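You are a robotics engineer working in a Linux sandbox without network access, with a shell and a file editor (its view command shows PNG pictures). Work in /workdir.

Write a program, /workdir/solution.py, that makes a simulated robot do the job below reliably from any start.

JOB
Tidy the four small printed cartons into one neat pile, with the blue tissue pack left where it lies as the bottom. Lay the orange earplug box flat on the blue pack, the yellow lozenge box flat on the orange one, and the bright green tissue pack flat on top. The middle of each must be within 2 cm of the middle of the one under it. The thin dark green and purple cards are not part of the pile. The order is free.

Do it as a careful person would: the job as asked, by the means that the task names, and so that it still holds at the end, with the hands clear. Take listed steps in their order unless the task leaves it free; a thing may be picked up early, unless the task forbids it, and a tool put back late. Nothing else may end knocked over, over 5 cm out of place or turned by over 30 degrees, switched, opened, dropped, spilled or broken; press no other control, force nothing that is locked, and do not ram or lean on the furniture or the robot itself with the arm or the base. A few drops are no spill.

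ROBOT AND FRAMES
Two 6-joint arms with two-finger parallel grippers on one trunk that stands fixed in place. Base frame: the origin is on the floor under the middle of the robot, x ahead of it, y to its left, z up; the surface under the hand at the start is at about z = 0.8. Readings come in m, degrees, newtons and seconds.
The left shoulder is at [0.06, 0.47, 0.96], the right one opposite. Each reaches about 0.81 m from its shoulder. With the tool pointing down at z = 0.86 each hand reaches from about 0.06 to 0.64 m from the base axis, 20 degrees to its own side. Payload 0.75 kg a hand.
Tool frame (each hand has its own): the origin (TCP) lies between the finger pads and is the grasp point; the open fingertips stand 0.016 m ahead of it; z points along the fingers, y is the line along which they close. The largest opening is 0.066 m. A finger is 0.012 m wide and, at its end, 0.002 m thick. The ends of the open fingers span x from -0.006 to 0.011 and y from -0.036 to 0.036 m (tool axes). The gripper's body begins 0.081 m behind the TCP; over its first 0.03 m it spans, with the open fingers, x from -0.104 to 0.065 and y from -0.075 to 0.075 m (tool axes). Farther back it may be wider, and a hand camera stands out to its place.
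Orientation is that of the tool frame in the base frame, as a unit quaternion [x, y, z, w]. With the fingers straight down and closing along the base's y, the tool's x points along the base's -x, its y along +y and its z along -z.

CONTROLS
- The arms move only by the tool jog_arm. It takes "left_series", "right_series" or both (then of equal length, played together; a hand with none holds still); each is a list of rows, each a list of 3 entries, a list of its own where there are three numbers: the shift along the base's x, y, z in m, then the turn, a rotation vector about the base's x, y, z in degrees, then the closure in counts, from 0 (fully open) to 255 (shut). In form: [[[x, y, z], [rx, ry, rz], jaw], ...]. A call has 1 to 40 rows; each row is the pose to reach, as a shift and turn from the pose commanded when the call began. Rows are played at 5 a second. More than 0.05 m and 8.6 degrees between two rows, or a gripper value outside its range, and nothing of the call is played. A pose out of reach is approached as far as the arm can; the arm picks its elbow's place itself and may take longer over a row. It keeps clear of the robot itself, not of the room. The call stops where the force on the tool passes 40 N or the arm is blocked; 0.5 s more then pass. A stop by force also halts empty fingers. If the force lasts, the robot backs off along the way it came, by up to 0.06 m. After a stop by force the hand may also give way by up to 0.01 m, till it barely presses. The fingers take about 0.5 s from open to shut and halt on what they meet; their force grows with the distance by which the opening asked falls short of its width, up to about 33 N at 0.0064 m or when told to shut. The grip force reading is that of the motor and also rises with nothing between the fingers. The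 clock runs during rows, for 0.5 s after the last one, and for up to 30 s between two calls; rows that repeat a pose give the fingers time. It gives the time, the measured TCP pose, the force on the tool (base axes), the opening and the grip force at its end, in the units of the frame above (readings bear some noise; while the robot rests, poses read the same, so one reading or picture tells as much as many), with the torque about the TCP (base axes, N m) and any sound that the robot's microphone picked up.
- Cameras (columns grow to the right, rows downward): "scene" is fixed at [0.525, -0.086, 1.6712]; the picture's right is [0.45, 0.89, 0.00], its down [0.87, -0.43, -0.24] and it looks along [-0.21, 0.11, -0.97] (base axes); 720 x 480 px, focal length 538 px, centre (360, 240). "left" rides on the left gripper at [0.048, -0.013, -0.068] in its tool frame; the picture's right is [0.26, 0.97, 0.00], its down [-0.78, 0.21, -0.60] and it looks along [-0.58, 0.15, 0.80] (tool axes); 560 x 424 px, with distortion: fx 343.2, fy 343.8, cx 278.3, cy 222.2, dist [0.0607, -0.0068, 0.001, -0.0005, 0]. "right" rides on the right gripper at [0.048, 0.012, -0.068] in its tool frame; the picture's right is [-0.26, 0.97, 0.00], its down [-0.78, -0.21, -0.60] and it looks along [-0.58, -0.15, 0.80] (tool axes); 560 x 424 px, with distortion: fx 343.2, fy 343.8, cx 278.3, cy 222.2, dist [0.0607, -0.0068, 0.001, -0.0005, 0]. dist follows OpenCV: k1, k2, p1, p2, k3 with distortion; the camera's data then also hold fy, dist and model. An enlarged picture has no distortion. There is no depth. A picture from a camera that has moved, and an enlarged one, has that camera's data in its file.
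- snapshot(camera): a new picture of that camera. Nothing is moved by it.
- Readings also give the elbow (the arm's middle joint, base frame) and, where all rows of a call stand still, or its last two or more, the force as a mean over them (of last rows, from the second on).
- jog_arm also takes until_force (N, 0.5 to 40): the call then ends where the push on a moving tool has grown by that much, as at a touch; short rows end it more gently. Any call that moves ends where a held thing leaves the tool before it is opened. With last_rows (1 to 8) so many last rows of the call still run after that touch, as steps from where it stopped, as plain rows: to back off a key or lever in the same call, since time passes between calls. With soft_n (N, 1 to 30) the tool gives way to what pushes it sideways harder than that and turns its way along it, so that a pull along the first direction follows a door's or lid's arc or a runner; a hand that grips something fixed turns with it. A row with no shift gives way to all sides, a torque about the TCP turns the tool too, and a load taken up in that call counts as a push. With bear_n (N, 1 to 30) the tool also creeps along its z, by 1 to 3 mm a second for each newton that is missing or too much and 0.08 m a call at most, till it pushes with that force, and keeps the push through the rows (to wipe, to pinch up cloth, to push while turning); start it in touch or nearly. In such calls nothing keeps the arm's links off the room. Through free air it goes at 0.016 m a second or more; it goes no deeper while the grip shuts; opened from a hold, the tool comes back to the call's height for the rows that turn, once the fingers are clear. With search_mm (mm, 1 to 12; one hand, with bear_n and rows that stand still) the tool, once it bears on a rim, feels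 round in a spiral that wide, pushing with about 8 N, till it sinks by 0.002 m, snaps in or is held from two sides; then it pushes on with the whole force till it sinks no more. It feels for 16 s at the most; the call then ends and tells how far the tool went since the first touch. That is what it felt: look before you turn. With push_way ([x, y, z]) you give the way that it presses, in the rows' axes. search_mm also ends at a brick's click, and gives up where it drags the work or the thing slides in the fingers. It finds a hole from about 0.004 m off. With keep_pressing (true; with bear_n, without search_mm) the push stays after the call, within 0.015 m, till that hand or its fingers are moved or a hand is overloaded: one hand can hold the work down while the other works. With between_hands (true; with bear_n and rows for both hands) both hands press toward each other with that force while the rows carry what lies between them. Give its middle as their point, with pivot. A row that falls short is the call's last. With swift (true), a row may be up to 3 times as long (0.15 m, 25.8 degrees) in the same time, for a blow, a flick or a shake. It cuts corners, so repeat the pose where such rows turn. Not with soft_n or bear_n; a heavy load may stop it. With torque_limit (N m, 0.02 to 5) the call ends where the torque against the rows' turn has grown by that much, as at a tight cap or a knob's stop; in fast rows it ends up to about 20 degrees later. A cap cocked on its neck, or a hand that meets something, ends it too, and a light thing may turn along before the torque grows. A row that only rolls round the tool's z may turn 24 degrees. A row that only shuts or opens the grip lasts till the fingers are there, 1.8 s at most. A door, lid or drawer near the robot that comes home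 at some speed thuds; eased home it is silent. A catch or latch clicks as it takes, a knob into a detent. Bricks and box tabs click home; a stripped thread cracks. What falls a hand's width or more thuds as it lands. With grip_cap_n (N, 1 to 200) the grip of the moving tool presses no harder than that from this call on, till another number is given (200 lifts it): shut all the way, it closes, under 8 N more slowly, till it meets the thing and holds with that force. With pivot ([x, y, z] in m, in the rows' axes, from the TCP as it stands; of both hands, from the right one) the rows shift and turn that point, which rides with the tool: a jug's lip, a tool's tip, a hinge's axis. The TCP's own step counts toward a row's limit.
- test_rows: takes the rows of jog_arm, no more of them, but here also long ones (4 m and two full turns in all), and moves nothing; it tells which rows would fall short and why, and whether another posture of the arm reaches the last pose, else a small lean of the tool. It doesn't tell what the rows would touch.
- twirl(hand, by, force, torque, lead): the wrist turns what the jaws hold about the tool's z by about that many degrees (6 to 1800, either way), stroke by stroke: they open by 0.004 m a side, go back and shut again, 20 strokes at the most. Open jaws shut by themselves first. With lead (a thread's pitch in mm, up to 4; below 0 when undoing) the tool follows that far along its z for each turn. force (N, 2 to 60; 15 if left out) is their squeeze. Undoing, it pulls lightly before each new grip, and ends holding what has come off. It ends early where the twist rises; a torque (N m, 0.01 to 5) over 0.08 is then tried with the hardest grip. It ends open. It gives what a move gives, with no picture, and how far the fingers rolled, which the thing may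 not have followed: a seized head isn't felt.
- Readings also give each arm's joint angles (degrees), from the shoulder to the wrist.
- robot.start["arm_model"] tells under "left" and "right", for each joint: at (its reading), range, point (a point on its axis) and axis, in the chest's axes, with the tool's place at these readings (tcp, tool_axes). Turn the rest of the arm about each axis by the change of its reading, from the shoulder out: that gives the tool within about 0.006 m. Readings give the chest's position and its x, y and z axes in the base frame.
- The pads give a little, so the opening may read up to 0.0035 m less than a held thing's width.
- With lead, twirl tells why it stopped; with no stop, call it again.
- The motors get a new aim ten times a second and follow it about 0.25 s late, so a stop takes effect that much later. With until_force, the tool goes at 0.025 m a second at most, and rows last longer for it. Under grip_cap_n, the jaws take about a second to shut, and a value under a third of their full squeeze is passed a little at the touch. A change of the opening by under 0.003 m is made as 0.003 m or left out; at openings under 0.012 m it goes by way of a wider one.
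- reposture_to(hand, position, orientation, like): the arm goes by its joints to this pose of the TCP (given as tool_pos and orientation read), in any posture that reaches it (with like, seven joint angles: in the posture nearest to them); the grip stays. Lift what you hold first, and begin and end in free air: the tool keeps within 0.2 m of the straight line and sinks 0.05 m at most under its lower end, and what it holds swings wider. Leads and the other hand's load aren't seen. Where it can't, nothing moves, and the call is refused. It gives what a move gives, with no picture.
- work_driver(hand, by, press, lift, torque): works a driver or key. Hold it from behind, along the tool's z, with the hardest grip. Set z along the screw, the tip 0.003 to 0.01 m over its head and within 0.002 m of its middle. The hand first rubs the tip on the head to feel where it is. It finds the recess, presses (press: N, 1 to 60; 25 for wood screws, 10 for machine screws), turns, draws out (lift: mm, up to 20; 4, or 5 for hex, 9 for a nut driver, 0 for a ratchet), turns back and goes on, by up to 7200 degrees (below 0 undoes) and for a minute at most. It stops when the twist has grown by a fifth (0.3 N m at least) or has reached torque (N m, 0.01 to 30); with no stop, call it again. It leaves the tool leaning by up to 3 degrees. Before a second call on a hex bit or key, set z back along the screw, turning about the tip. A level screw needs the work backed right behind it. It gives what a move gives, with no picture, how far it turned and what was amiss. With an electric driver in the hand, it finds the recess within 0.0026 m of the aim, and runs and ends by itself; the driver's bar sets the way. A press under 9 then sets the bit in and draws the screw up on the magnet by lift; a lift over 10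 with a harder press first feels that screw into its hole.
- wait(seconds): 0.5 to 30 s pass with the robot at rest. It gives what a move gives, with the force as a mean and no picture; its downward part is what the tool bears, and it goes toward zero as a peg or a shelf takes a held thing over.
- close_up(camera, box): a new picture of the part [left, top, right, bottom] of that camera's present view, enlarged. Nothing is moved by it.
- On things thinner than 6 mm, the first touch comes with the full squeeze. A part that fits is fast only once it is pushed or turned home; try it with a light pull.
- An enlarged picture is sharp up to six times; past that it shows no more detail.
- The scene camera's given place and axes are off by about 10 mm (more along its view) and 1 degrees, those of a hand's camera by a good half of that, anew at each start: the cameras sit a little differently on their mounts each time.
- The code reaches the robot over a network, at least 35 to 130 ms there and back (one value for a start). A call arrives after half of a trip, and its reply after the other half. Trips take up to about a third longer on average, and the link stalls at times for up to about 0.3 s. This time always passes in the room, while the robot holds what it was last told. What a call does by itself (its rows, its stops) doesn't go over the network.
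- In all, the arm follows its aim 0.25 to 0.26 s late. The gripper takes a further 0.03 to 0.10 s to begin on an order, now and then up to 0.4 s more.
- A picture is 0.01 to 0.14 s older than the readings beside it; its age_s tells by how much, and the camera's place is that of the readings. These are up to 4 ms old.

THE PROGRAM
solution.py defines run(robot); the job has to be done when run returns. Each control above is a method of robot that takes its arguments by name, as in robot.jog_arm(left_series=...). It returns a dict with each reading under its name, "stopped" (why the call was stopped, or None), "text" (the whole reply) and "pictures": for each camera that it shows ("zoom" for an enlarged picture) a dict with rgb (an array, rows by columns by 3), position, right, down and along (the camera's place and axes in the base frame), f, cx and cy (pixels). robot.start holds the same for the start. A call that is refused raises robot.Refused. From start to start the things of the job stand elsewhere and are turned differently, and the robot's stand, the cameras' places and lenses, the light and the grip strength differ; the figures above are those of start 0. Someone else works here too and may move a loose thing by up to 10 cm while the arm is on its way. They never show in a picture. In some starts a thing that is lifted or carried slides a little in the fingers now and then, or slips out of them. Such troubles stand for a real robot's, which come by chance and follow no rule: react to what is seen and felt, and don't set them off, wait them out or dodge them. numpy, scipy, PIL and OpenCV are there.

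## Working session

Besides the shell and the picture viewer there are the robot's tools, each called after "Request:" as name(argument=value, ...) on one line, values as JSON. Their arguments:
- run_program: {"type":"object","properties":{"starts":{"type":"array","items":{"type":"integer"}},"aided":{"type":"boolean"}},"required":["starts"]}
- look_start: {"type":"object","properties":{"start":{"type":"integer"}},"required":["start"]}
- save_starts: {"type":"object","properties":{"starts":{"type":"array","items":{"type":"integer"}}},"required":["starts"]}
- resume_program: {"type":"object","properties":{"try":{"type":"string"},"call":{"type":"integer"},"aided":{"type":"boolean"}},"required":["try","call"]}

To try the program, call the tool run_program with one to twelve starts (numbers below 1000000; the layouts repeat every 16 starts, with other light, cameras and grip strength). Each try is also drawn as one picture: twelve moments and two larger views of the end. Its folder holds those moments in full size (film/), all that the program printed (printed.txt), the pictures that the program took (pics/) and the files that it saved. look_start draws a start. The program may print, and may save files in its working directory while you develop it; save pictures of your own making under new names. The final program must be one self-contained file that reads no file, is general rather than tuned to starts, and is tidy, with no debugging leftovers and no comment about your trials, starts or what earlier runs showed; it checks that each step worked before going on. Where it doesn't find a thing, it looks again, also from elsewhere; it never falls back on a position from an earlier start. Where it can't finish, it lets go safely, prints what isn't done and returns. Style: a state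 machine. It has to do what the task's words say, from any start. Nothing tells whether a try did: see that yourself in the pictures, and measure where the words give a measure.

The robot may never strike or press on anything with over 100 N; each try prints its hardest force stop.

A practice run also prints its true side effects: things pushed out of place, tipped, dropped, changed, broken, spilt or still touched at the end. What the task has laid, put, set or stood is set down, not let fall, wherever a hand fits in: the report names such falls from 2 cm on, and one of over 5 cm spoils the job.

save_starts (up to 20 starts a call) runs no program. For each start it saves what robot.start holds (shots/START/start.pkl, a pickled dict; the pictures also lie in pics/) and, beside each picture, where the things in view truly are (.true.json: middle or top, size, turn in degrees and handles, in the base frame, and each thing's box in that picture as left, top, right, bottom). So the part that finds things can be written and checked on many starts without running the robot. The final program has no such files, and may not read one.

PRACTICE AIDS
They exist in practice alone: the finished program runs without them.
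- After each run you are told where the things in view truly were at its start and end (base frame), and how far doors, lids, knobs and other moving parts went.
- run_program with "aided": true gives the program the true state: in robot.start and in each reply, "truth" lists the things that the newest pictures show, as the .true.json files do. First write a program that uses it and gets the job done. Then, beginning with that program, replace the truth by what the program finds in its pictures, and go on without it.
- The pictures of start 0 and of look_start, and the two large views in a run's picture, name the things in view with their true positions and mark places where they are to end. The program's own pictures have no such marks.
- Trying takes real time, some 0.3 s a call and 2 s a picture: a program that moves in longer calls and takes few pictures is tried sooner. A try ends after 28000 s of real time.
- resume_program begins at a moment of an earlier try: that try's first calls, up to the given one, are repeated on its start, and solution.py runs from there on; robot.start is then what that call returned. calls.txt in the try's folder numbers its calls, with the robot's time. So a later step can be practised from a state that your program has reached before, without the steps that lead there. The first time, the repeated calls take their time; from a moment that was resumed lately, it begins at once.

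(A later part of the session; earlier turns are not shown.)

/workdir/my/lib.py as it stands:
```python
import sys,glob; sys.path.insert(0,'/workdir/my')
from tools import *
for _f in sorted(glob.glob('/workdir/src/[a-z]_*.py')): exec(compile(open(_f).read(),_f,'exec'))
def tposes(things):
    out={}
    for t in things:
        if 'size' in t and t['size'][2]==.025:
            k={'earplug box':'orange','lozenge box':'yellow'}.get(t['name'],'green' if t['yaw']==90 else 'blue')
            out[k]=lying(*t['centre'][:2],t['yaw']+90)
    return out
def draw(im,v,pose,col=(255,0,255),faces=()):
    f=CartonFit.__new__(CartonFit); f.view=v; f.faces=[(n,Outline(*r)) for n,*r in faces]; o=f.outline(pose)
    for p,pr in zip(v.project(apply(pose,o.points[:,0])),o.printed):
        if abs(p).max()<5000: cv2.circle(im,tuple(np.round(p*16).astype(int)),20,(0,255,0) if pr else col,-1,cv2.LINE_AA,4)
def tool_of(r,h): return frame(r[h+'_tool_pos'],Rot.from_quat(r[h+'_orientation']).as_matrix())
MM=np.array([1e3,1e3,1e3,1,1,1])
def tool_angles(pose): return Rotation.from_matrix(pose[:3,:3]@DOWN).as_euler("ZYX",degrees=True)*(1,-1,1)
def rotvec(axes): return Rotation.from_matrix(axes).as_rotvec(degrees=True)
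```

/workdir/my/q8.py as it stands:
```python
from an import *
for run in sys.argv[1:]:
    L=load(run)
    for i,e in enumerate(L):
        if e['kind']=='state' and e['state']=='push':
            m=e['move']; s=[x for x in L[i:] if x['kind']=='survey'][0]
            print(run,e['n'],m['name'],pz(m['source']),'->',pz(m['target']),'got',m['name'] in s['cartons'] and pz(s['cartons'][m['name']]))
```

Request:
run_program(starts=[210,1018,217,219,211,221], aided=true)

```text
start 210: the program ran to its end; ended at 728 s after 530 calls; force stops 0; side effects: none; picture: runs/026_start210/film.png
truly, at the start (base frame, m): earplug box middle [0.346, -0.192, 0.812], turned 90.0 degrees; tissue pack middle [0.48, -0.014, 0.812], turned -1.0 degrees; lozenge box middle [0.34, 0.169, 0.812], turned 90.0 degrees; tissue pack middle [0.371, -0.109, 0.812], turned 90.0 degrees; arcade game left button middle [0.335, -0.369, 0.882], slid to -0.0 (shut 0.0, open 0.003); calculator minus key middle [0.323, 0.279, 0.824], slid to -0.0 (shut 0.0, open 0.002); calculator times key middle [0.355, 0.279, 0.824], slid to -0.0 (shut 0.0, open 0.002); calculator plus key middle [0.291, 0.279, 0.824], slid to -0.0 (shut 0.0, open 0.002); calculator divide key middle [0.387, 0.279, 0.824], slid to -0.0 (shut 0.0, open 0.002); arcade game right button middle [0.335, -0.414, 0.882], slid to -0.0 (shut 0.0, open 0.003); calculator three key middle [0.323, 0.313, 0.824], slid to -0.0 (shut 0.0, open 0.002); calculator six key middle [0.355, 0.313, 0.824], slid to -0.0 (shut 0.0, open 0.002); arcade game middle [0.425, -0.469, 1.013], turned -90.0 degrees; calculator equals key middle [0.291, 0.313, 0.824], slid to -0.0 (shut 0.0, open 0.002); calculator nine key middle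 [0.387, 0.313, 0.824], slid to -0.0 (shut 0.0, open 0.002); calculator middle [0.37, 0.33, 0.811], turned -90.0 degrees
truly, at the end (base frame, m): earplug box middle [0.485, -0.017, 0.837], turned 177.0 degrees; tissue pack middle [0.485, -0.017, 0.812], turned -2.0 degrees; lozenge box middle [0.485, -0.018, 0.862], turned 177.0 degrees; tissue pack middle [0.483, -0.017, 0.887], turned -3.0 degrees; calculator plus key middle [0.291, 0.279, 0.824], slid to -0.0 (shut 0.0, open 0.002); calculator equals key middle [0.291, 0.313, 0.824], slid to -0.0 (shut 0.0, open 0.002); calculator zero key middle [0.291, 0.347, 0.824], slid to -0.0 (shut 0.0, open 0.002); arcade game left button middle [0.335, -0.369, 0.882], slid to -0.0 (shut 0.0, open 0.003); calculator clear key middle [0.291, 0.381, 0.824], slid to -0.0 (shut 0.0, open 0.002); calculator minus key middle [0.323, 0.279, 0.824], slid to -0.0 (shut 0.0, open 0.002); calculator three key middle [0.323, 0.313, 0.824], slid to -0.0 (shut 0.0, open 0.002); arcade game right button middle [0.335, -0.414, 0.882], slid to -0.0 (shut 0.0, open 0.003); calculator two key middle [0.323, 0.347, 0.824], slid to -0.0 (shut 0.0, open 0.002); calculator one key middle [0.323, 0.381, 0.824], slid to -0.0 (shut 0.0, open 0.002); calculator times key middle [0.355, 0.279, 0.824], slid to -0.0 (shut 0.0, open 0.002); calculator six key middle [0.355, 0.313, 0.824], slid to -0.0 (shut 0.0, open 0.002)
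truly, parts that move: arcade game left button slides from 0 (shut) to 3 (open) mm: -0 at the start, -0 to -0 on the way, -0 at the end; calculator minus key slides from 0 (shut) to 2 (open) mm: -0 at the start, -0 to -0 on the way, -0 at the end; calculator times key slides from 0 (shut) to 2 (open) mm: -0 at the start, -0 to -0 on the way, -0 at the end; calculator plus key slides from 0 (shut) to 2 (open) mm: -0 at the start, -0 to -0 on the way, -0 at the end; calculator divide key slides from 0 (shut) to 2 (open) mm: -0 at the start, -0 to -0 on the way, -0 at the end; arcade game right button slides from 0 (shut) to 3 (open) mm: -0 at the start, -0 to -0 on the way, -0 at the end; calculator three key slides from 0 (shut) to 2 (open) mm: -0 at the start, -0 to -0 on the way, -0 at the end; calculator six key slides from 0 (shut) to 2 (open) mm: -0 at the start, -0 to -0 on the way, -0 at the end
sabotage orange [ 0.    -0.034]
SET_DOWN: the orange carton isn't between the fingers
blind orange
sabotage yellow [-0.037 -0.033]
SET_DOWN: the yellow carton isn't between the fingers
blind yellow
sabotage green [0.    0.035]
SET_DOWN: the green carton isn't between the fingers
The pile is complete; its cartons lie 4, 1, 2 mm off each other's middles.

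start 1018: the program ran to its end; ended at 807 s after 513 calls; force stops 0; side effects: none; picture: runs/026_start1018/film.png
truly, at the start (base frame, m): earplug box middle [0.415, -0.107, 0.812], turned 90.0 degrees; tissue pack middle [0.479, 0.009, 0.812], turned -163.0 degrees; lozenge box middle [0.27, 0.112, 0.812], turned 90.0 degrees; tissue pack middle [0.363, -0.175, 0.812], turned 90.0 degrees; arcade game left button middle [0.335, -0.37, 0.882], slid to -0.0 (shut 0.0, open 0.003); arcade game right button middle [0.335, -0.415, 0.882], slid to -0.0 (shut 0.0, open 0.003); arcade game middle [0.425, -0.47, 1.013], turned -90.0 degrees; calculator plus key middle [0.291, 0.279, 0.824], slid to -0.0 (shut 0.0, open 0.002); calculator minus key middle [0.323, 0.279, 0.824], slid to -0.0 (shut 0.0, open 0.002); calculator times key middle [0.355, 0.279, 0.824], slid to -0.0 (shut 0.0, open 0.002); calculator divide key middle [0.387, 0.279, 0.824], slid to -0.0 (shut 0.0, open 0.002); calculator equals key middle [0.291, 0.313, 0.824], slid to -0.0 (shut 0.0, open 0.002); calculator three key middle [0.323, 0.313, 0.824], slid to -0.0 (shut 0.0, open 0.002); calculator six key middle [0.355, 0.313, 0.824], slid to -0.0 (shut 0.0, open 0.002); calculator nine key middle [0.387, 0.313, 0.824], slid to -0.0 (shut 0.0, open 0.002); calculator zero key middle [0.291, 0.347, 0.824], slid to -0.0 (shut 0.0, open 0.002)
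truly, at the end (base frame, m): earplug box middle [0.477, 0.012, 0.837], turned 17.0 degrees; tissue pack middle [0.48, 0.01, 0.812], turned -164.0 degrees; lozenge box middle [0.479, 0.012, 0.862], turned 16.0 degrees; tissue pack middle [0.479, 0.014, 0.887], turned 17.0 degrees; calculator plus key middle [0.291, 0.279, 0.824], slid to -0.0 (shut 0.0, open 0.002); calculator equals key middle [0.291, 0.313, 0.824], slid to -0.0 (shut 0.0, open 0.002); calculator zero key middle [0.291, 0.347, 0.824], slid to -0.0 (shut 0.0, open 0.002); calculator clear key middle [0.291, 0.381, 0.824], slid to -0.0 (shut 0.0, open 0.002); calculator minus key middle [0.323, 0.279, 0.824], slid to -0.0 (shut 0.0, open 0.002); calculator three key middle [0.323, 0.313, 0.824], slid to -0.0 (shut 0.0, open 0.002); calculator two key middle [0.323, 0.347, 0.824], slid to -0.0 (shut 0.0, open 0.002); calculator one key middle [0.323, 0.381, 0.824], slid to -0.0 (shut 0.0, open 0.002); arcade game left button middle [0.335, -0.37, 0.882], slid to -0.0 (shut 0.0, open 0.003); calculator times key middle [0.355, 0.279, 0.824], slid to -0.0 (shut 0.0, open 0.002); calculator six key middle [0.355, 0.313, 0.824], slid to -0.0 (shut 0.0, open 0.002); calculator five key middle [0.355, 0.347, 0.824], slid to -0.0 (shut 0.0, open 0.002)
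truly, parts that move: arcade game left button slides from 0 (shut) to 3 (open) mm: -0 at the start, -0 to -0 on the way, -0 at the end; arcade game right button slides from 0 (shut) to 3 (open) mm: -0 at the start, -0 to -0 on the way, -0 at the end; calculator plus key slides from 0 (shut) to 2 (open) mm: -0 at the start, -0 to -0 on the way, -0 at the end; calculator minus key slides from 0 (shut) to 2 (open) mm: -0 at the start, -0 to -0 on the way, -0 at the end; calculator times key slides from 0 (shut) to 2 (open) mm: -0 at the start, -0 to -0 on the way, -0 at the end; calculator divide key slides from 0 (shut) to 2 (open) mm: -0 at the start, -0 to -0 on the way, -0 at the end; calculator equals key slides from 0 (shut) to 2 (open) mm: -0 at the start, -0 to -0 on the way, -0 at the end; calculator three key slides from 0 (shut) to 2 (open) mm: -0 at the start, -0 to -0 on the way, -0 at the end
sabotage orange [-0.034  0.027]
SET_DOWN: the orange carton isn't between the fingers
blind orange
SEARCH: not in sight: blue
sabotage yellow [ 0.    -0.037]
SET_DOWN: the yellow carton isn't between the fingers
blind yellow
SEARCH: not in sight: orange
sabotage green [ 0.034 -0.022]
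SET_DOWN: the green carton isn't between the fingers
The pile is complete; its cartons lie 6, 2, 1 mm off each other's middles.

start 217: the program ran to its end; ended at 1173 s after 733 calls; force stops 1, the hardest at 40 N; side effects: none; picture: runs/026_start217/film.png
truly, at the start (base frame, m): earplug box middle [0.429, -0.111, 0.812], turned 90.0 degrees; tissue pack middle [0.481, 0.059, 0.812], turned 30.0 degrees; lozenge box middle [0.48, 0.205, 0.812], turned 90.0 degrees; tissue pack middle [0.292, 0.007, 0.812], turned 90.0 degrees; calculator minus key middle [0.323, 0.279, 0.824], slid to -0.0 (shut 0.0, open 0.002); calculator plus key middle [0.291, 0.279, 0.824], slid to -0.0 (shut 0.0, open 0.002); calculator times key middle [0.355, 0.279, 0.824], slid to -0.0 (shut 0.0, open 0.002); calculator divide key middle [0.387, 0.279, 0.824], slid to -0.0 (shut 0.0, open 0.002); calculator three key middle [0.323, 0.313, 0.824], slid to -0.0 (shut 0.0, open 0.002); calculator equals key middle [0.291, 0.313, 0.824], slid to -0.0 (shut 0.0, open 0.002); calculator six key middle [0.355, 0.313, 0.824], slid to -0.0 (shut 0.0, open 0.002); calculator nine key middle [0.387, 0.313, 0.824], slid to -0.0 (shut 0.0, open 0.002); calculator two key middle [0.323, 0.347, 0.824], slid to -0.0 (shut 0.0, open 0.002); calculator middle [0.37, 0.33, 0.811], turned -90.0 degrees; calculator zero key middle [0.291, 0.347, 0.824], slid to -0.0 (shut 0.0, open 0.002); calculator five key middle [0.355, 0.347, 0.824], slid to -0.0 (shut 0.0, open 0.002)
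truly, at the end (base frame, m): earplug box middle [0.481, 0.054, 0.837], turned 30.0 degrees; tissue pack middle [0.479, 0.058, 0.812], turned 30.0 degrees; lozenge box middle [0.482, 0.057, 0.862], turned 29.0 degrees; tissue pack middle [0.292, 0.007, 0.812], turned 90.0 degrees; calculator plus key middle [0.29, 0.282, 0.824], slid to -0.0 (shut 0.0, open 0.002); calculator equals key middle [0.291, 0.316, 0.824], slid to -0.0 (shut 0.0, open 0.002); calculator zero key middle [0.291, 0.35, 0.824], slid to -0.0 (shut 0.0, open 0.002); calculator minus key middle [0.322, 0.282, 0.824], slid to -0.0 (shut 0.0, open 0.002); calculator three key middle [0.323, 0.316, 0.824], slid to -0.0 (shut 0.0, open 0.002); calculator two key middle [0.323, 0.35, 0.824], slid to -0.0 (shut 0.0, open 0.002); calculator times key middle [0.354, 0.282, 0.824], slid to -0.0 (shut 0.0, open 0.002); calculator six key middle [0.355, 0.316, 0.824], slid to -0.0 (shut 0.0, open 0.002); calculator middle [0.37, 0.333, 0.811], turned -90.0 degrees; calculator divide key middle [0.386, 0.282, 0.824], slid to -0.0 (shut 0.0, open 0.002); calculator nine key middle [0.387, 0.316, 0.824], slid to -0.0 (shut 0.0, open 0.002)
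truly, parts that move: calculator minus key slides from 0 (shut) to 2 (open) mm: -0 at the start, -0 to -0 on the way, -0 at the end; calculator plus key slides from 0 (shut) to 2 (open) mm: -0 at the start, -0 to -0 on the way, -0 at the end; calculator times key slides from 0 (shut) to 2 (open) mm: -0 at the start, -0 to -0 on the way, -0 at the end; calculator divide key slides from 0 (shut) to 2 (open) mm: -0 at the start, -0 to -0 on the way, -0 at the end; calculator three key slides from 0 (shut) to 2 (open) mm: -0 at the start, -0 to -0 on the way, -0 at the end; calculator equals key slides from 0 (shut) to 2 (open) mm: -0 at the start, -0 to -0 on the way, -0 at the end; calculator six key slides from 0 (shut) to 2 (open) mm: -0 at the start, -0 to -0 on the way, -0 at the end; calculator nine key slides from 0 (shut) to 2 (open) mm: -0 at the start, -0 to -0 on the way, -0 at the end
sabotage orange [-0.059 -0.   ]
SET_DOWN: the orange carton isn't between the fingers
APPROACH: the orange carton isn't seen where it lay
blind orange
sabotage yellow [-0.   -0.03]
SET_DOWN: the yellow carton isn't between the fingers
RELEASE: the left arm was stopped: stopped in row 2 (left hand): the force on the tool passed its limit at 40 N (the readings are from after the stop); the commanded pose is now the measured one
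blind yellow
There is no good way to go on.
Not done: the green carton isn't on the pile.

start 219: the program ran to its end; ended at 851 s after 583 calls; force stops 0; side effects: none; picture: runs/026_start219/film.png
truly, at the start (base frame, m): earplug box middle [0.43, 0.017, 0.812], turned 90.0 degrees; tissue pack middle [0.428, 0.099, 0.812], turned 103.0 degrees; lozenge box middle [0.254, 0.249, 0.812], turned 90.0 degrees; tissue pack middle [0.265, 0.077, 0.812], turned 90.0 degrees; calculator times key middle [0.355, 0.329, 0.824], slid to -0.0 (shut 0.0, open 0.002); calculator divide key middle [0.387, 0.329, 0.824], slid to -0.0 (shut 0.0, open 0.002); calculator minus key middle [0.323, 0.329, 0.824], slid to -0.0 (shut 0.0, open 0.002); calculator plus key middle [0.291, 0.329, 0.824], slid to -0.0 (shut 0.0, open 0.002); calculator six key middle [0.355, 0.363, 0.824], slid to -0.0 (shut 0.0, open 0.002); calculator nine key middle [0.387, 0.363, 0.824], slid to -0.0 (shut 0.0, open 0.002); calculator three key middle [0.323, 0.363, 0.824], slid to -0.0 (shut 0.0, open 0.002); calculator equals key middle [0.291, 0.363, 0.824], slid to -0.0 (shut 0.0, open 0.002); calculator five key middle [0.355, 0.397, 0.824], slid to -0.0 (shut 0.0, open 0.002); calculator middle [0.37, 0.38, 0.811], turned -90.0 degrees; calculator eight key middle [0.387, 0.397, 0.824], slid to -0.0 (shut 0.0, open 0.002); calculator two key middle [0.323, 0.397, 0.824], slid to -0.0 (shut 0.0, open 0.002)
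truly, at the end (base frame, m): earplug box middle [0.429, 0.097, 0.837], turned 105.0 degrees; tissue pack middle [0.429, 0.097, 0.812], turned 104.0 degrees; lozenge box middle [0.428, 0.101, 0.862], turned -74.0 degrees; tissue pack middle [0.428, 0.1, 0.887], turned -75.0 degrees; calculator plus key middle [0.291, 0.329, 0.824], slid to -0.0 (shut 0.0, open 0.002); arcade game left button middle [0.335, -0.32, 0.882], slid to -0.0 (shut 0.0, open 0.003); calculator equals key middle [0.291, 0.363, 0.824], slid to -0.0 (shut 0.0, open 0.002); arcade game right button middle [0.335, -0.365, 0.882], slid to -0.0 (shut 0.0, open 0.003); calculator zero key middle [0.291, 0.397, 0.824], slid to -0.0 (shut 0.0, open 0.002); calculator minus key middle [0.323, 0.329, 0.824], slid to -0.0 (shut 0.0, open 0.002); calculator three key middle [0.323, 0.363, 0.824], slid to -0.0 (shut 0.0, open 0.002); calculator clear key middle [0.291, 0.431, 0.824], slid to -0.0 (shut 0.0, open 0.002); arcade game start button middle [0.335, -0.44, 0.882], slid to -0.0 (shut 0.0, open 0.003); calculator two key middle [0.323, 0.397, 0.824], slid to -0.0 (shut 0.0, open 0.002); arcade game switch middle [0.27, -0.52, 0.837], turned to -0.0 degrees (shut 0.0, open 50.0); calculator times key middle [0.355, 0.329, 0.824], slid to -0.0 (shut 0.0, open 0.002)
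truly, parts that move: calculator times key slides from 0 (shut) to 2 (open) mm: -0 at the start, -0 to -0 on the way, -0 at the end; calculator divide key slides from 0 (shut) to 2 (open) mm: -0 at the start, -0 to -0 on the way, -0 at the end; calculator minus key slides from 0 (shut) to 2 (open) mm: -0 at the start, -0 to -0 on the way, -0 at the end; calculator plus key slides from 0 (shut) to 2 (open) mm: -0 at the start, -0 to -0 on the way, -0 at the end; calculator six key slides from 0 (shut) to 2 (open) mm: -0 at the start, -0 to -0 on the way, -0 at the end; calculator nine key slides from 0 (shut) to 2 (open) mm: -0 at the start, -0 to -0 on the way, -0 at the end; calculator three key slides from 0 (shut) to 2 (open) mm: -0 at the start, -0 to -0 on the way, -0 at the end; calculator equals key slides from 0 (shut) to 2 (open) mm: -0 at the start, -0 to -0 on the way, -0 at the end
APPROACH: the orange carton isn't seen where it lay
CARRY: the left arm was stopped: stopped in row 9 (left hand): the held thing left the tool; the commanded pose is now the measured one
sabotage orange [0.036 0.029]
SET_DOWN: the orange carton isn't between the fingers
blind orange
SEARCH: not in sight: blue
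sabotage yellow [-0.    -0.041]
SET_DOWN: the yellow carton isn't between the fingers
blind yellow
SEARCH: not in sight: orange
sabotage green [-0.    -0.039]
SET_DOWN: the green carton isn't between the fingers
CARRY: the left arm was stopped: stopped in row 9 (left hand): the held thing left the tool; the commanded pose is now the measured one
APPROACH: the green carton isn't seen where it lay
APPROACH: the green carton isn't seen where it lay
The pile is complete; its cartons lie 2, 3, 1 mm off each other's middles.

start 211: the program ran to its end; ended at 527 s after 400 calls; force stops 0; side effects: none; picture: runs/026_start211/film.png
truly, at the start (base frame, m): earplug box middle [0.471, -0.255, 0.812], turned 90.0 degrees; tissue pack middle [0.416, -0.005, 0.812], turned -165.0 degrees; lozenge box middle [0.316, 0.143, 0.812], turned 90.0 degrees; tissue pack middle [0.301, -0.09, 0.812], turned 90.0 degrees; calculator times key middle [0.355, 0.229, 0.824], slid to -0.0 (shut 0.0, open 0.002); calculator minus key middle [0.323, 0.229, 0.824], slid to -0.0 (shut 0.0, open 0.002); calculator divide key middle [0.387, 0.229, 0.824], slid to -0.0 (shut 0.0, open 0.002); calculator plus key middle [0.291, 0.229, 0.824], slid to -0.0 (shut 0.0, open 0.002); arcade game left button middle [0.335, -0.419, 0.882], slid to -0.0 (shut 0.0, open 0.003); calculator six key middle [0.355, 0.263, 0.824], slid to -0.0 (shut 0.0, open 0.002); calculator three key middle [0.323, 0.263, 0.824], slid to -0.0 (shut 0.0, open 0.002); calculator nine key middle [0.387, 0.263, 0.824], slid to -0.0 (shut 0.0, open 0.002); calculator equals key middle [0.291, 0.263, 0.824], slid to -0.0 (shut 0.0, open 0.002); calculator middle [0.37, 0.28, 0.811], turned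 -90.0 degrees; arcade game right button middle [0.335, -0.464, 0.882], slid to -0.0 (shut 0.0, open 0.003); calculator five key middle [0.355, 0.297, 0.824], slid to -0.0 (shut 0.0, open 0.002)
truly, at the end (base frame, m): earplug box middle [0.417, -0.004, 0.837], turned 15.0 degrees; tissue pack middle [0.417, -0.007, 0.812], turned -165.0 degrees; lozenge box middle [0.418, -0.006, 0.862], turned -165.0 degrees; tissue pack middle [0.42, -0.007, 0.887], turned -165.0 degrees; calculator equals key middle [0.291, 0.263, 0.824], slid to -0.0 (shut 0.0, open 0.002); calculator zero key middle [0.291, 0.297, 0.824], slid to -0.0 (shut 0.0, open 0.002); calculator plus key middle [0.291, 0.229, 0.824], slid to -0.0 (shut 0.0, open 0.002); calculator clear key middle [0.291, 0.331, 0.824], slid to -0.0 (shut 0.0, open 0.002); calculator three key middle [0.323, 0.263, 0.824], slid to -0.0 (shut 0.0, open 0.002); calculator two key middle [0.323, 0.297, 0.824], slid to -0.0 (shut 0.0, open 0.002); calculator minus key middle [0.323, 0.229, 0.824], slid to -0.0 (shut 0.0, open 0.002); calculator one key middle [0.323, 0.331, 0.824], slid to -0.0 (shut 0.0, open 0.002); calculator six key middle [0.355, 0.263, 0.824], slid to -0.0 (shut 0.0, open 0.002); calculator five key middle [0.355, 0.297, 0.824], slid to -0.0 (shut 0.0, open 0.002); calculator times key middle [0.355, 0.229, 0.824], slid to -0.0 (shut 0.0, open 0.002); calculator four key middle [0.355, 0.331, 0.824], slid to -0.0 (shut 0.0, open 0.002)
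truly, parts that move: calculator times key slides from 0 (shut) to 2 (open) mm: -0 at the start, -0 to -0 on the way, -0 at the end; calculator minus key slides from 0 (shut) to 2 (open) mm: -0 at the start, -0 to -0 on the way, -0 at the end; calculator divide key slides from 0 (shut) to 2 (open) mm: -0 at the start, -0 to -0 on the way, -0 at the end; calculator plus key slides from 0 (shut) to 2 (open) mm: -0 at the start, -0 to -0 on the way, -0 at the end; arcade game left button slides from 0 (shut) to 3 (open) mm: -0 at the start, -0 to -0 on the way, -0 at the end; calculator six key slides from 0 (shut) to 2 (open) mm: -0 at the start, -0 to -0 on the way, -0 at the end; calculator three key slides from 0 (shut) to 2 (open) mm: -0 at the start, -0 to -0 on the way, -0 at the end; calculator nine key slides from 0 (shut) to 2 (open) mm: -0 at the start, -0 to -0 on the way, -0 at the end
APPROACH: the orange carton isn't seen where it lay
sabotage orange [ 0.059 -0.   ]
SET_DOWN: the orange carton isn't between the fingers
blind orange
sabotage yellow [-0.    -0.035]
SET_DOWN: the yellow carton isn't between the fingers
blind yellow
sabotage green [-0.039  0.022]
SET_DOWN: the green carton isn't between the fingers
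The pile is complete; its cartons lie 1, 1, 2 mm off each other's middles.

start 221: the program ran to its end; ended at 649 s after 440 calls; force stops 0; side effects: none; picture: runs/026_start221/film.png
truly, at the start (base frame, m): earplug box middle [0.497, -0.192, 0.812], turned 90.0 degrees; tissue pack middle [0.493, -0.014, 0.812], turned 176.0 degrees; lozenge box middle [0.397, 0.061, 0.812], turned 90.0 degrees; tissue pack middle [0.361, -0.05, 0.812], turned 90.0 degrees; calculator divide key middle [0.387, 0.229, 0.824], slid to -0.0 (shut 0.0, open 0.002); calculator times key middle [0.355, 0.229, 0.824], slid to -0.0 (shut 0.0, open 0.002); calculator minus key middle [0.323, 0.229, 0.824], slid to -0.0 (shut 0.0, open 0.002); calculator nine key middle [0.387, 0.263, 0.824], slid to -0.0 (shut 0.0, open 0.002); calculator six key middle [0.355, 0.263, 0.824], slid to -0.0 (shut 0.0, open 0.002); calculator plus key middle [0.291, 0.229, 0.824], slid to -0.0 (shut 0.0, open 0.002); calculator three key middle [0.323, 0.263, 0.824], slid to -0.0 (shut 0.0, open 0.002); calculator middle [0.37, 0.28, 0.811], turned -90.0 degrees; calculator eight key middle [0.387, 0.297, 0.824], slid to -0.0 (shut 0.0, open 0.002); calculator equals key middle [0.291, 0.263, 0.824], slid to -0.0 (shut 0.0, open 0.002); calculator five key middle [0.355, 0.297, 0.824], slid to -0.0 (shut 0.0, open 0.002); calculator two key middle [0.323, 0.297, 0.824], slid to -0.0 (shut 0.0, open 0.002)
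truly, at the end (base frame, m): earplug box middle [0.492, -0.017, 0.837], turned 176.0 degrees; tissue pack middle [0.49, -0.016, 0.812], turned 177.0 degrees; lozenge box middle [0.492, -0.018, 0.862], turned 0.0 degrees; tissue pack middle [0.489, -0.021, 0.887], turned 180.0 degrees; calculator equals key middle [0.291, 0.263, 0.824], slid to -0.0 (shut 0.0, open 0.002); calculator plus key middle [0.291, 0.229, 0.824], slid to -0.0 (shut 0.0, open 0.002); calculator zero key middle [0.291, 0.297, 0.824], slid to -0.0 (shut 0.0, open 0.002); calculator clear key middle [0.291, 0.331, 0.824], slid to -0.0 (shut 0.0, open 0.002); calculator three key middle [0.323, 0.263, 0.824], slid to -0.0 (shut 0.0, open 0.002); calculator minus key middle [0.323, 0.229, 0.824], slid to -0.0 (shut 0.0, open 0.002); calculator two key middle [0.323, 0.297, 0.824], slid to -0.0 (shut 0.0, open 0.002); calculator one key middle [0.323, 0.331, 0.824], slid to -0.0 (shut 0.0, open 0.002); arcade game left button middle [0.335, -0.42, 0.882], slid to -0.0 (shut 0.0, open 0.003); calculator six key middle [0.355, 0.263, 0.824], slid to -0.0 (shut 0.0, open 0.002); calculator times key middle [0.355, 0.229, 0.824], slid to -0.0 (shut 0.0, open 0.002); calculator five key middle [0.355, 0.297, 0.824], slid to -0.0 (shut 0.0, open 0.002)
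truly, parts that move: calculator divide key slides from 0 (shut) to 2 (open) mm: -0 at the start, -0 to -0 on the way, -0 at the end; calculator times key slides from 0 (shut) to 2 (open) mm: -0 at the start, -0 to -0 on the way, -0 at the end; calculator minus key slides from 0 (shut) to 2 (open) mm: -0 at the start, -0 to -0 on the way, -0 at the end; calculator nine key slides from 0 (shut) to 2 (open) mm: -0 at the start, -0 to -0 on the way, -0 at the end; calculator six key slides from 0 (shut) to 2 (open) mm: -0 at the start, -0 to -0 on the way, -0 at the end; calculator plus key slides from 0 (shut) to 2 (open) mm: -0 at the start, -0 to -0 on the way, -0 at the end; calculator three key slides from 0 (shut) to 2 (open) mm: -0 at the start, -0 to -0 on the way, -0 at the end; calculator eight key slides from 0 (shut) to 2 (open) mm: -0 at the start, -0 to -0 on the way, -0 at the end
sabotage orange [-0.     0.033]
SET_DOWN: the orange carton isn't between the fingers
blind orange
sabotage yellow [ 0.041 -0.027]
SET_DOWN: the yellow carton isn't between the fingers
CARRY: the left arm was stopped: stopped in row 7 (left hand): the held thing left the tool; the commanded pose is now the measured one
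CARRY: the left arm was stopped: stopped in row 7 (left hand): the held thing left the tool; the commanded pose is now the measured one
blind yellow
sabotage green [0.06 0.  ]
SET_DOWN: the green carton isn't between the fingers
The pile is complete; its cartons lie 3, 1, 6 mm off each other's middles.
```

```bash
cd /workdir/my; python q8.py 026_start210 026_start1018 026_start217 026_start219 026_start211 026_start221; python an.py 026_start217 200 740 survey,state | cut -c1-150 | head -60
```

```text
026_start210 307 yellow (0.427 0.010 0.826 h71 t90.0) -> (0.391 0.022 0.813 h71 t0.0) got (0.408 0.015 0.813 h79 t0.0)
026_start1018 254 yellow (0.405 0.002 0.826 h114 t90.0) -> (0.370 -0.013 0.813 h114 t0.0) got (0.383 -0.007 0.813 h107 t0.0)
026_start217 287 yellow (0.533 0.063 0.826 h115 t90.0) -> (0.568 0.080 0.813 h115 t0.0) got (0.533 0.062 0.826 h115 t90.0)
026_start217 312 yellow (0.533 0.062 0.826 h115 t90.0) -> (0.568 0.079 0.813 h115 t0.0) got (0.536 0.060 0.826 h115 t90.0)
026_start217 335 yellow (0.536 0.060 0.826 h115 t90.0) -> (0.571 0.077 0.813 h115 t0.0) got (0.538 0.059 0.826 h115 t90.0)
026_start217 358 yellow (0.538 0.059 0.826 h115 t90.0) -> (0.572 0.075 0.813 h115 t0.0) got (0.540 0.057 0.826 h115 t90.0)
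026_start217 381 yellow (0.540 0.057 0.826 h115 t90.0) -> (0.575 0.073 0.813 h115 t0.0) got (0.542 0.056 0.826 h115 t90.0)
026_start217 407 yellow (0.542 0.056 0.826 h115 t90.0) -> (0.577 0.072 0.813 h115 t0.0) got (0.544 0.053 0.826 h115 t90.0)
026_start217 430 yellow (0.544 0.053 0.826 h115 t90.0) -> (0.579 0.070 0.813 h115 t0.0) got (0.546 0.052 0.826 h115 t90.0)
026_start217 454 yellow (0.546 0.052 0.826 h115 t90.0) -> (0.581 0.068 0.813 h115 t0.0) got (0.549 0.050 0.826 h115 t90.0)
026_start217 479 yellow (0.549 0.050 0.826 h115 t90.0) -> (0.584 0.066 0.813 h115 t0.0) got (0.550 0.048 0.826 h114 t90.0)
026_start217 505 yellow (0.550 0.048 0.826 h114 t90.0) -> (0.585 0.064 0.813 h114 t0.0) got (0.553 0.046 0.826 h114 t90.0)
026_start217 532 yellow (0.553 0.046 0.826 h114 t90.0) -> (0.588 0.062 0.813 h114 t0.0) got (0.553 0.045 0.826 h115 t90.0)
026_start217 557 yellow (0.553 0.045 0.826 h115 t90.0) -> (0.588 0.061 0.813 h115 t0.0) got (0.555 0.043 0.826 h114 t90.0)
026_start217 583 yellow (0.555 0.043 0.826 h114 t90.0) -> (0.590 0.059 0.813 h114 t0.0) got (0.558 0.040 0.826 h114 t90.0)
026_start217 606 yellow (0.558 0.040 0.826 h114 t90.0) -> (0.594 0.056 0.813 h114 t0.0) got (0.562 0.037 0.826 h114 t90.0)
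026_start217 629 yellow (0.562 0.037 0.826 h114 t90.0) -> (0.597 0.053 0.813 h114 t0.0) got (0.566 0.034 0.826 h114 t90.0)
026_start217 653 yellow (0.566 0.034 0.826 h114 t90.0) -> (0.601 0.050 0.813 h114 t0.0) got (0.571 0.037 0.813 h114 t0.0)
026_start217 677 yellow (0.571 0.037 0.813 h114 t0.0) -> (0.542 0.101 0.813 h114 t0.0) got (0.547 0.098 0.813 h114 t0.0)
026_start219 511 green (0.471 0.031 0.813 h13 t0.2) -> (0.531 -0.006 0.813 h13 t0.2) got (0.528 -0.005 0.813 h13 t0.0)
026_start221 90 orange (0.554 -0.008 0.826 h86 t90.0) -> (0.549 -0.078 0.826 h86 t90.0) got (0.553 -0.076 0.826 h86 t90.0)
026_start221 112 orange (0.553 -0.076 0.826 h86 t90.0) -> (0.548 -0.145 0.826 h86 t90.0) got (0.549 -0.141 0.826 h86 t90.0)
026_start221 135 orange (0.549 -0.141 0.826 h86 t90.0) -> (0.510 -0.139 0.813 h86 t0.0) got (0.533 -0.142 0.813 h92 t0.0)
026_start221 293 yellow (0.578 0.003 0.813 h89 t0.0) -> (0.576 -0.067 0.813 h89 t0.0) got (0.576 -0.064 0.813 h89 t0.0)
232 survey  y(0.485 0.198 0.813 h0 t0.0) g(0.295 -0.003 0.813 h0 t0.0)
237 plan    corr [ 0.004 -0.004  0.006 -0.01 ] ('yellow', 'orange', 'left', 'p15', 'c0.3')
274 survey  y(0.533 0.063 0.826 h115 t90.0) o(0.487 0.048 0.838 h119 t0.0) b(0.484 0.050 0.813 h119 t0.0) g(0.295 -0.003 0.813 h0 t0.0)
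274 plan    corr [ 0.004 -0.004  0.006 -0.01 ] ('yellow', None, 'left', 'p-35', 'c0.5')
298 survey  y(0.533 0.062 0.826 h115 t90.0) o(0.487 0.048 0.838 h119 t0.0) b(0.484 0.050 0.813 h119 t0.0) g(0.295 -0.003 0.813 h0 t0.0)
298 plan    corr [ 0.004 -0.004  0.006 -0.01 ] ('yellow', None, 'left', 'p-35', 'c0.5')
323 survey  y(0.536 0.060 0.826 h115 t90.0) o(0.487 0.048 0.838 h119 t0.0) b(0.484 0.050 0.813 h119 t0.0) g(0.295 -0.003 0.813 h0 t0.0)
323 plan    corr [ 0.004 -0.004  0.006 -0.01 ] ('yellow', None, 'left', 'p-35', 'c0.5')
346 survey  y(0.538 0.059 0.826 h115 t90.0) o(0.487 0.048 0.838 h119 t0.0) b(0.484 0.050 0.813 h119 t0.0) g(0.295 -0.003 0.813 h0 t0.0)
346 plan    corr [ 0.004 -0.004  0.006 -0.01 ] ('yellow', None, 'left', 'p-35', 'c0.5')
369 survey  y(0.540 0.057 0.826 h115 t90.0) o(0.487 0.048 0.838 h119 t0.0) b(0.484 0.050 0.813 h119 t0.0) g(0.295 -0.003 0.813 h0 t0.0)
369 plan    corr [ 0.004 -0.004  0.006 -0.01 ] ('yellow', None, 'left', 'p-35', 'c0.4')
392 survey  y(0.542 0.056 0.826 h115 t90.0) o(0.487 0.047 0.838 h119 t0.0) b(0.484 0.050 0.813 h119 t0.0) g(0.295 -0.003 0.813 h0 t0.0)
392 plan    corr [ 0.004 -0.004  0.006 -0.01 ] ('yellow', None, 'left', 'p-35', 'c0.4')
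418 survey  y(0.544 0.053 0.826 h115 t90.0) o(0.487 0.047 0.838 h119 t0.0) b(0.484 0.050 0.813 h119 t0.0) g(0.295 -0.003 0.813 h0 t0.0)
418 plan    corr [ 0.004 -0.004  0.006 -0.01 ] ('yellow', None, 'left', 'p-35', 'c0.4')
441 survey  y(0.546 0.052 0.826 h115 t90.0) o(0.487 0.047 0.838 h119 t0.0) b(0.484 0.050 0.813 h119 t0.0) g(0.295 -0.003 0.813 h0 t0.0)
441 plan    corr [ 0.004 -0.004  0.006 -0.01 ] ('yellow', None, 'left', 'p-35', 'c0.4')
465 survey  y(0.549 0.050 0.826 h115 t90.0) o(0.487 0.047 0.838 h119 t0.0) b(0.484 0.050 0.813 h119 t0.0) g(0.295 -0.003 0.813 h0 t0.0)
465 plan    corr [ 0.004 -0.004  0.006 -0.01 ] ('yellow', None, 'left', 'p-35', 'c0.5')
490 survey  y(0.550 0.048 0.826 h114 t90.0) o(0.487 0.047 0.838 h119 t0.0) b(0.484 0.050 0.813 h119 t0.0) g(0.295 -0.003 0.813 h0 t0.0)
490 plan    corr [ 0.004 -0.004  0.006 -0.01 ] ('yellow', None, 'left', 'p-35', 'c0.6')
516 survey  y(0.553 0.046 0.826 h114 t90.0) o(0.487 0.047 0.838 h119 t0.0) b(0.484 0.050 0.813 h119 t0.0) g(0.295 -0.003 0.813 h0 t0.0)
516 plan    corr [ 0.004 -0.004  0.006 -0.01 ] ('yellow', None, 'left', 'p-35', 'c0.8')
543 survey  y(0.553 0.045 0.826 h115 t90.0) o(0.487 0.047 0.838 h119 t0.0) b(0.484 0.050 0.813 h119 t0.0) g(0.295 -0.003 0.813 h0 t0.0)
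543 plan    corr [ 0.004 -0.004  0.006 -0.01 ] ('yellow', None, 'left', 'p-35', 'c0.8')
568 survey  y(0.555 0.043 0.826 h114 t90.0) o(0.487 0.047 0.838 h119 t0.0) b(0.484 0.050 0.813 h119 t0.0) g(0.295 -0.003 0.813 h0 t0.0)
568 plan    corr [ 0.004 -0.004  0.006 -0.01 ] ('yellow', None, 'left', 'p-35', 'c1.1')
594 survey  y(0.558 0.040 0.826 h114 t90.0) o(0.487 0.047 0.838 h119 t0.0) b(0.484 0.050 0.813 h119 t0.0) g(0.295 -0.003 0.813 h0 t0.0)
594 plan    corr [ 0.004 -0.004  0.006 -0.01 ] ('yellow', None, 'left', 'p-35', 'c1.6')
617 survey  y(0.562 0.037 0.826 h114 t90.0) o(0.487 0.047 0.838 h119 t0.0) b(0.484 0.050 0.813 h119 t0.0) g(0.295 -0.003 0.813 h0 t0.0)
617 plan    corr [ 0.004 -0.004  0.006 -0.01 ] ('yellow', None, 'left', 'p-35', 'c2.2')
640 survey  y(0.566 0.034 0.826 h114 t90.0) o(0.487 0.047 0.838 h119 t0.0) b(0.484 0.050 0.813 h119 t0.0) g(0.295 -0.003 0.813 h0 t0.0)
640 plan    corr [ 0.004 -0.004  0.006 -0.01 ] ('yellow', None, 'left', 'p40', 'c3.4')
665 survey  y(0.571 0.037 0.813 h114 t0.0) o(0.487 0.047 0.838 h119 t0.0) b(0.484 0.050 0.813 h119 t0.0) g(0.295 -0.003 0.813 h0 t0.0)
665 plan    corr [ 0.004 -0.004  0.006 -0.01 ] ('yellow', None, 'left', 'p35', 'c1.9')
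687 survey  y(0.547 0.098 0.813 h114 t0.0) o(0.487 0.048 0.838 h119 t0.0) b(0.484 0.050 0.813 h119 t0.0) g(0.295 -0.003 0.813 h0 t0.0)
687 plan    corr [ 0.004 -0.004  0.006 -0.01 ] ('yellow', 'orange', 'left', 'p35', 'c0.7')
728 survey  g(0.295 -0.003 0.813 h0 t0.0)
733 plan    corr [ 0.004 -0.004  0.006 -0.01 ] ('green', 'yellow', 'left', 'p20', 'c0.1')
```

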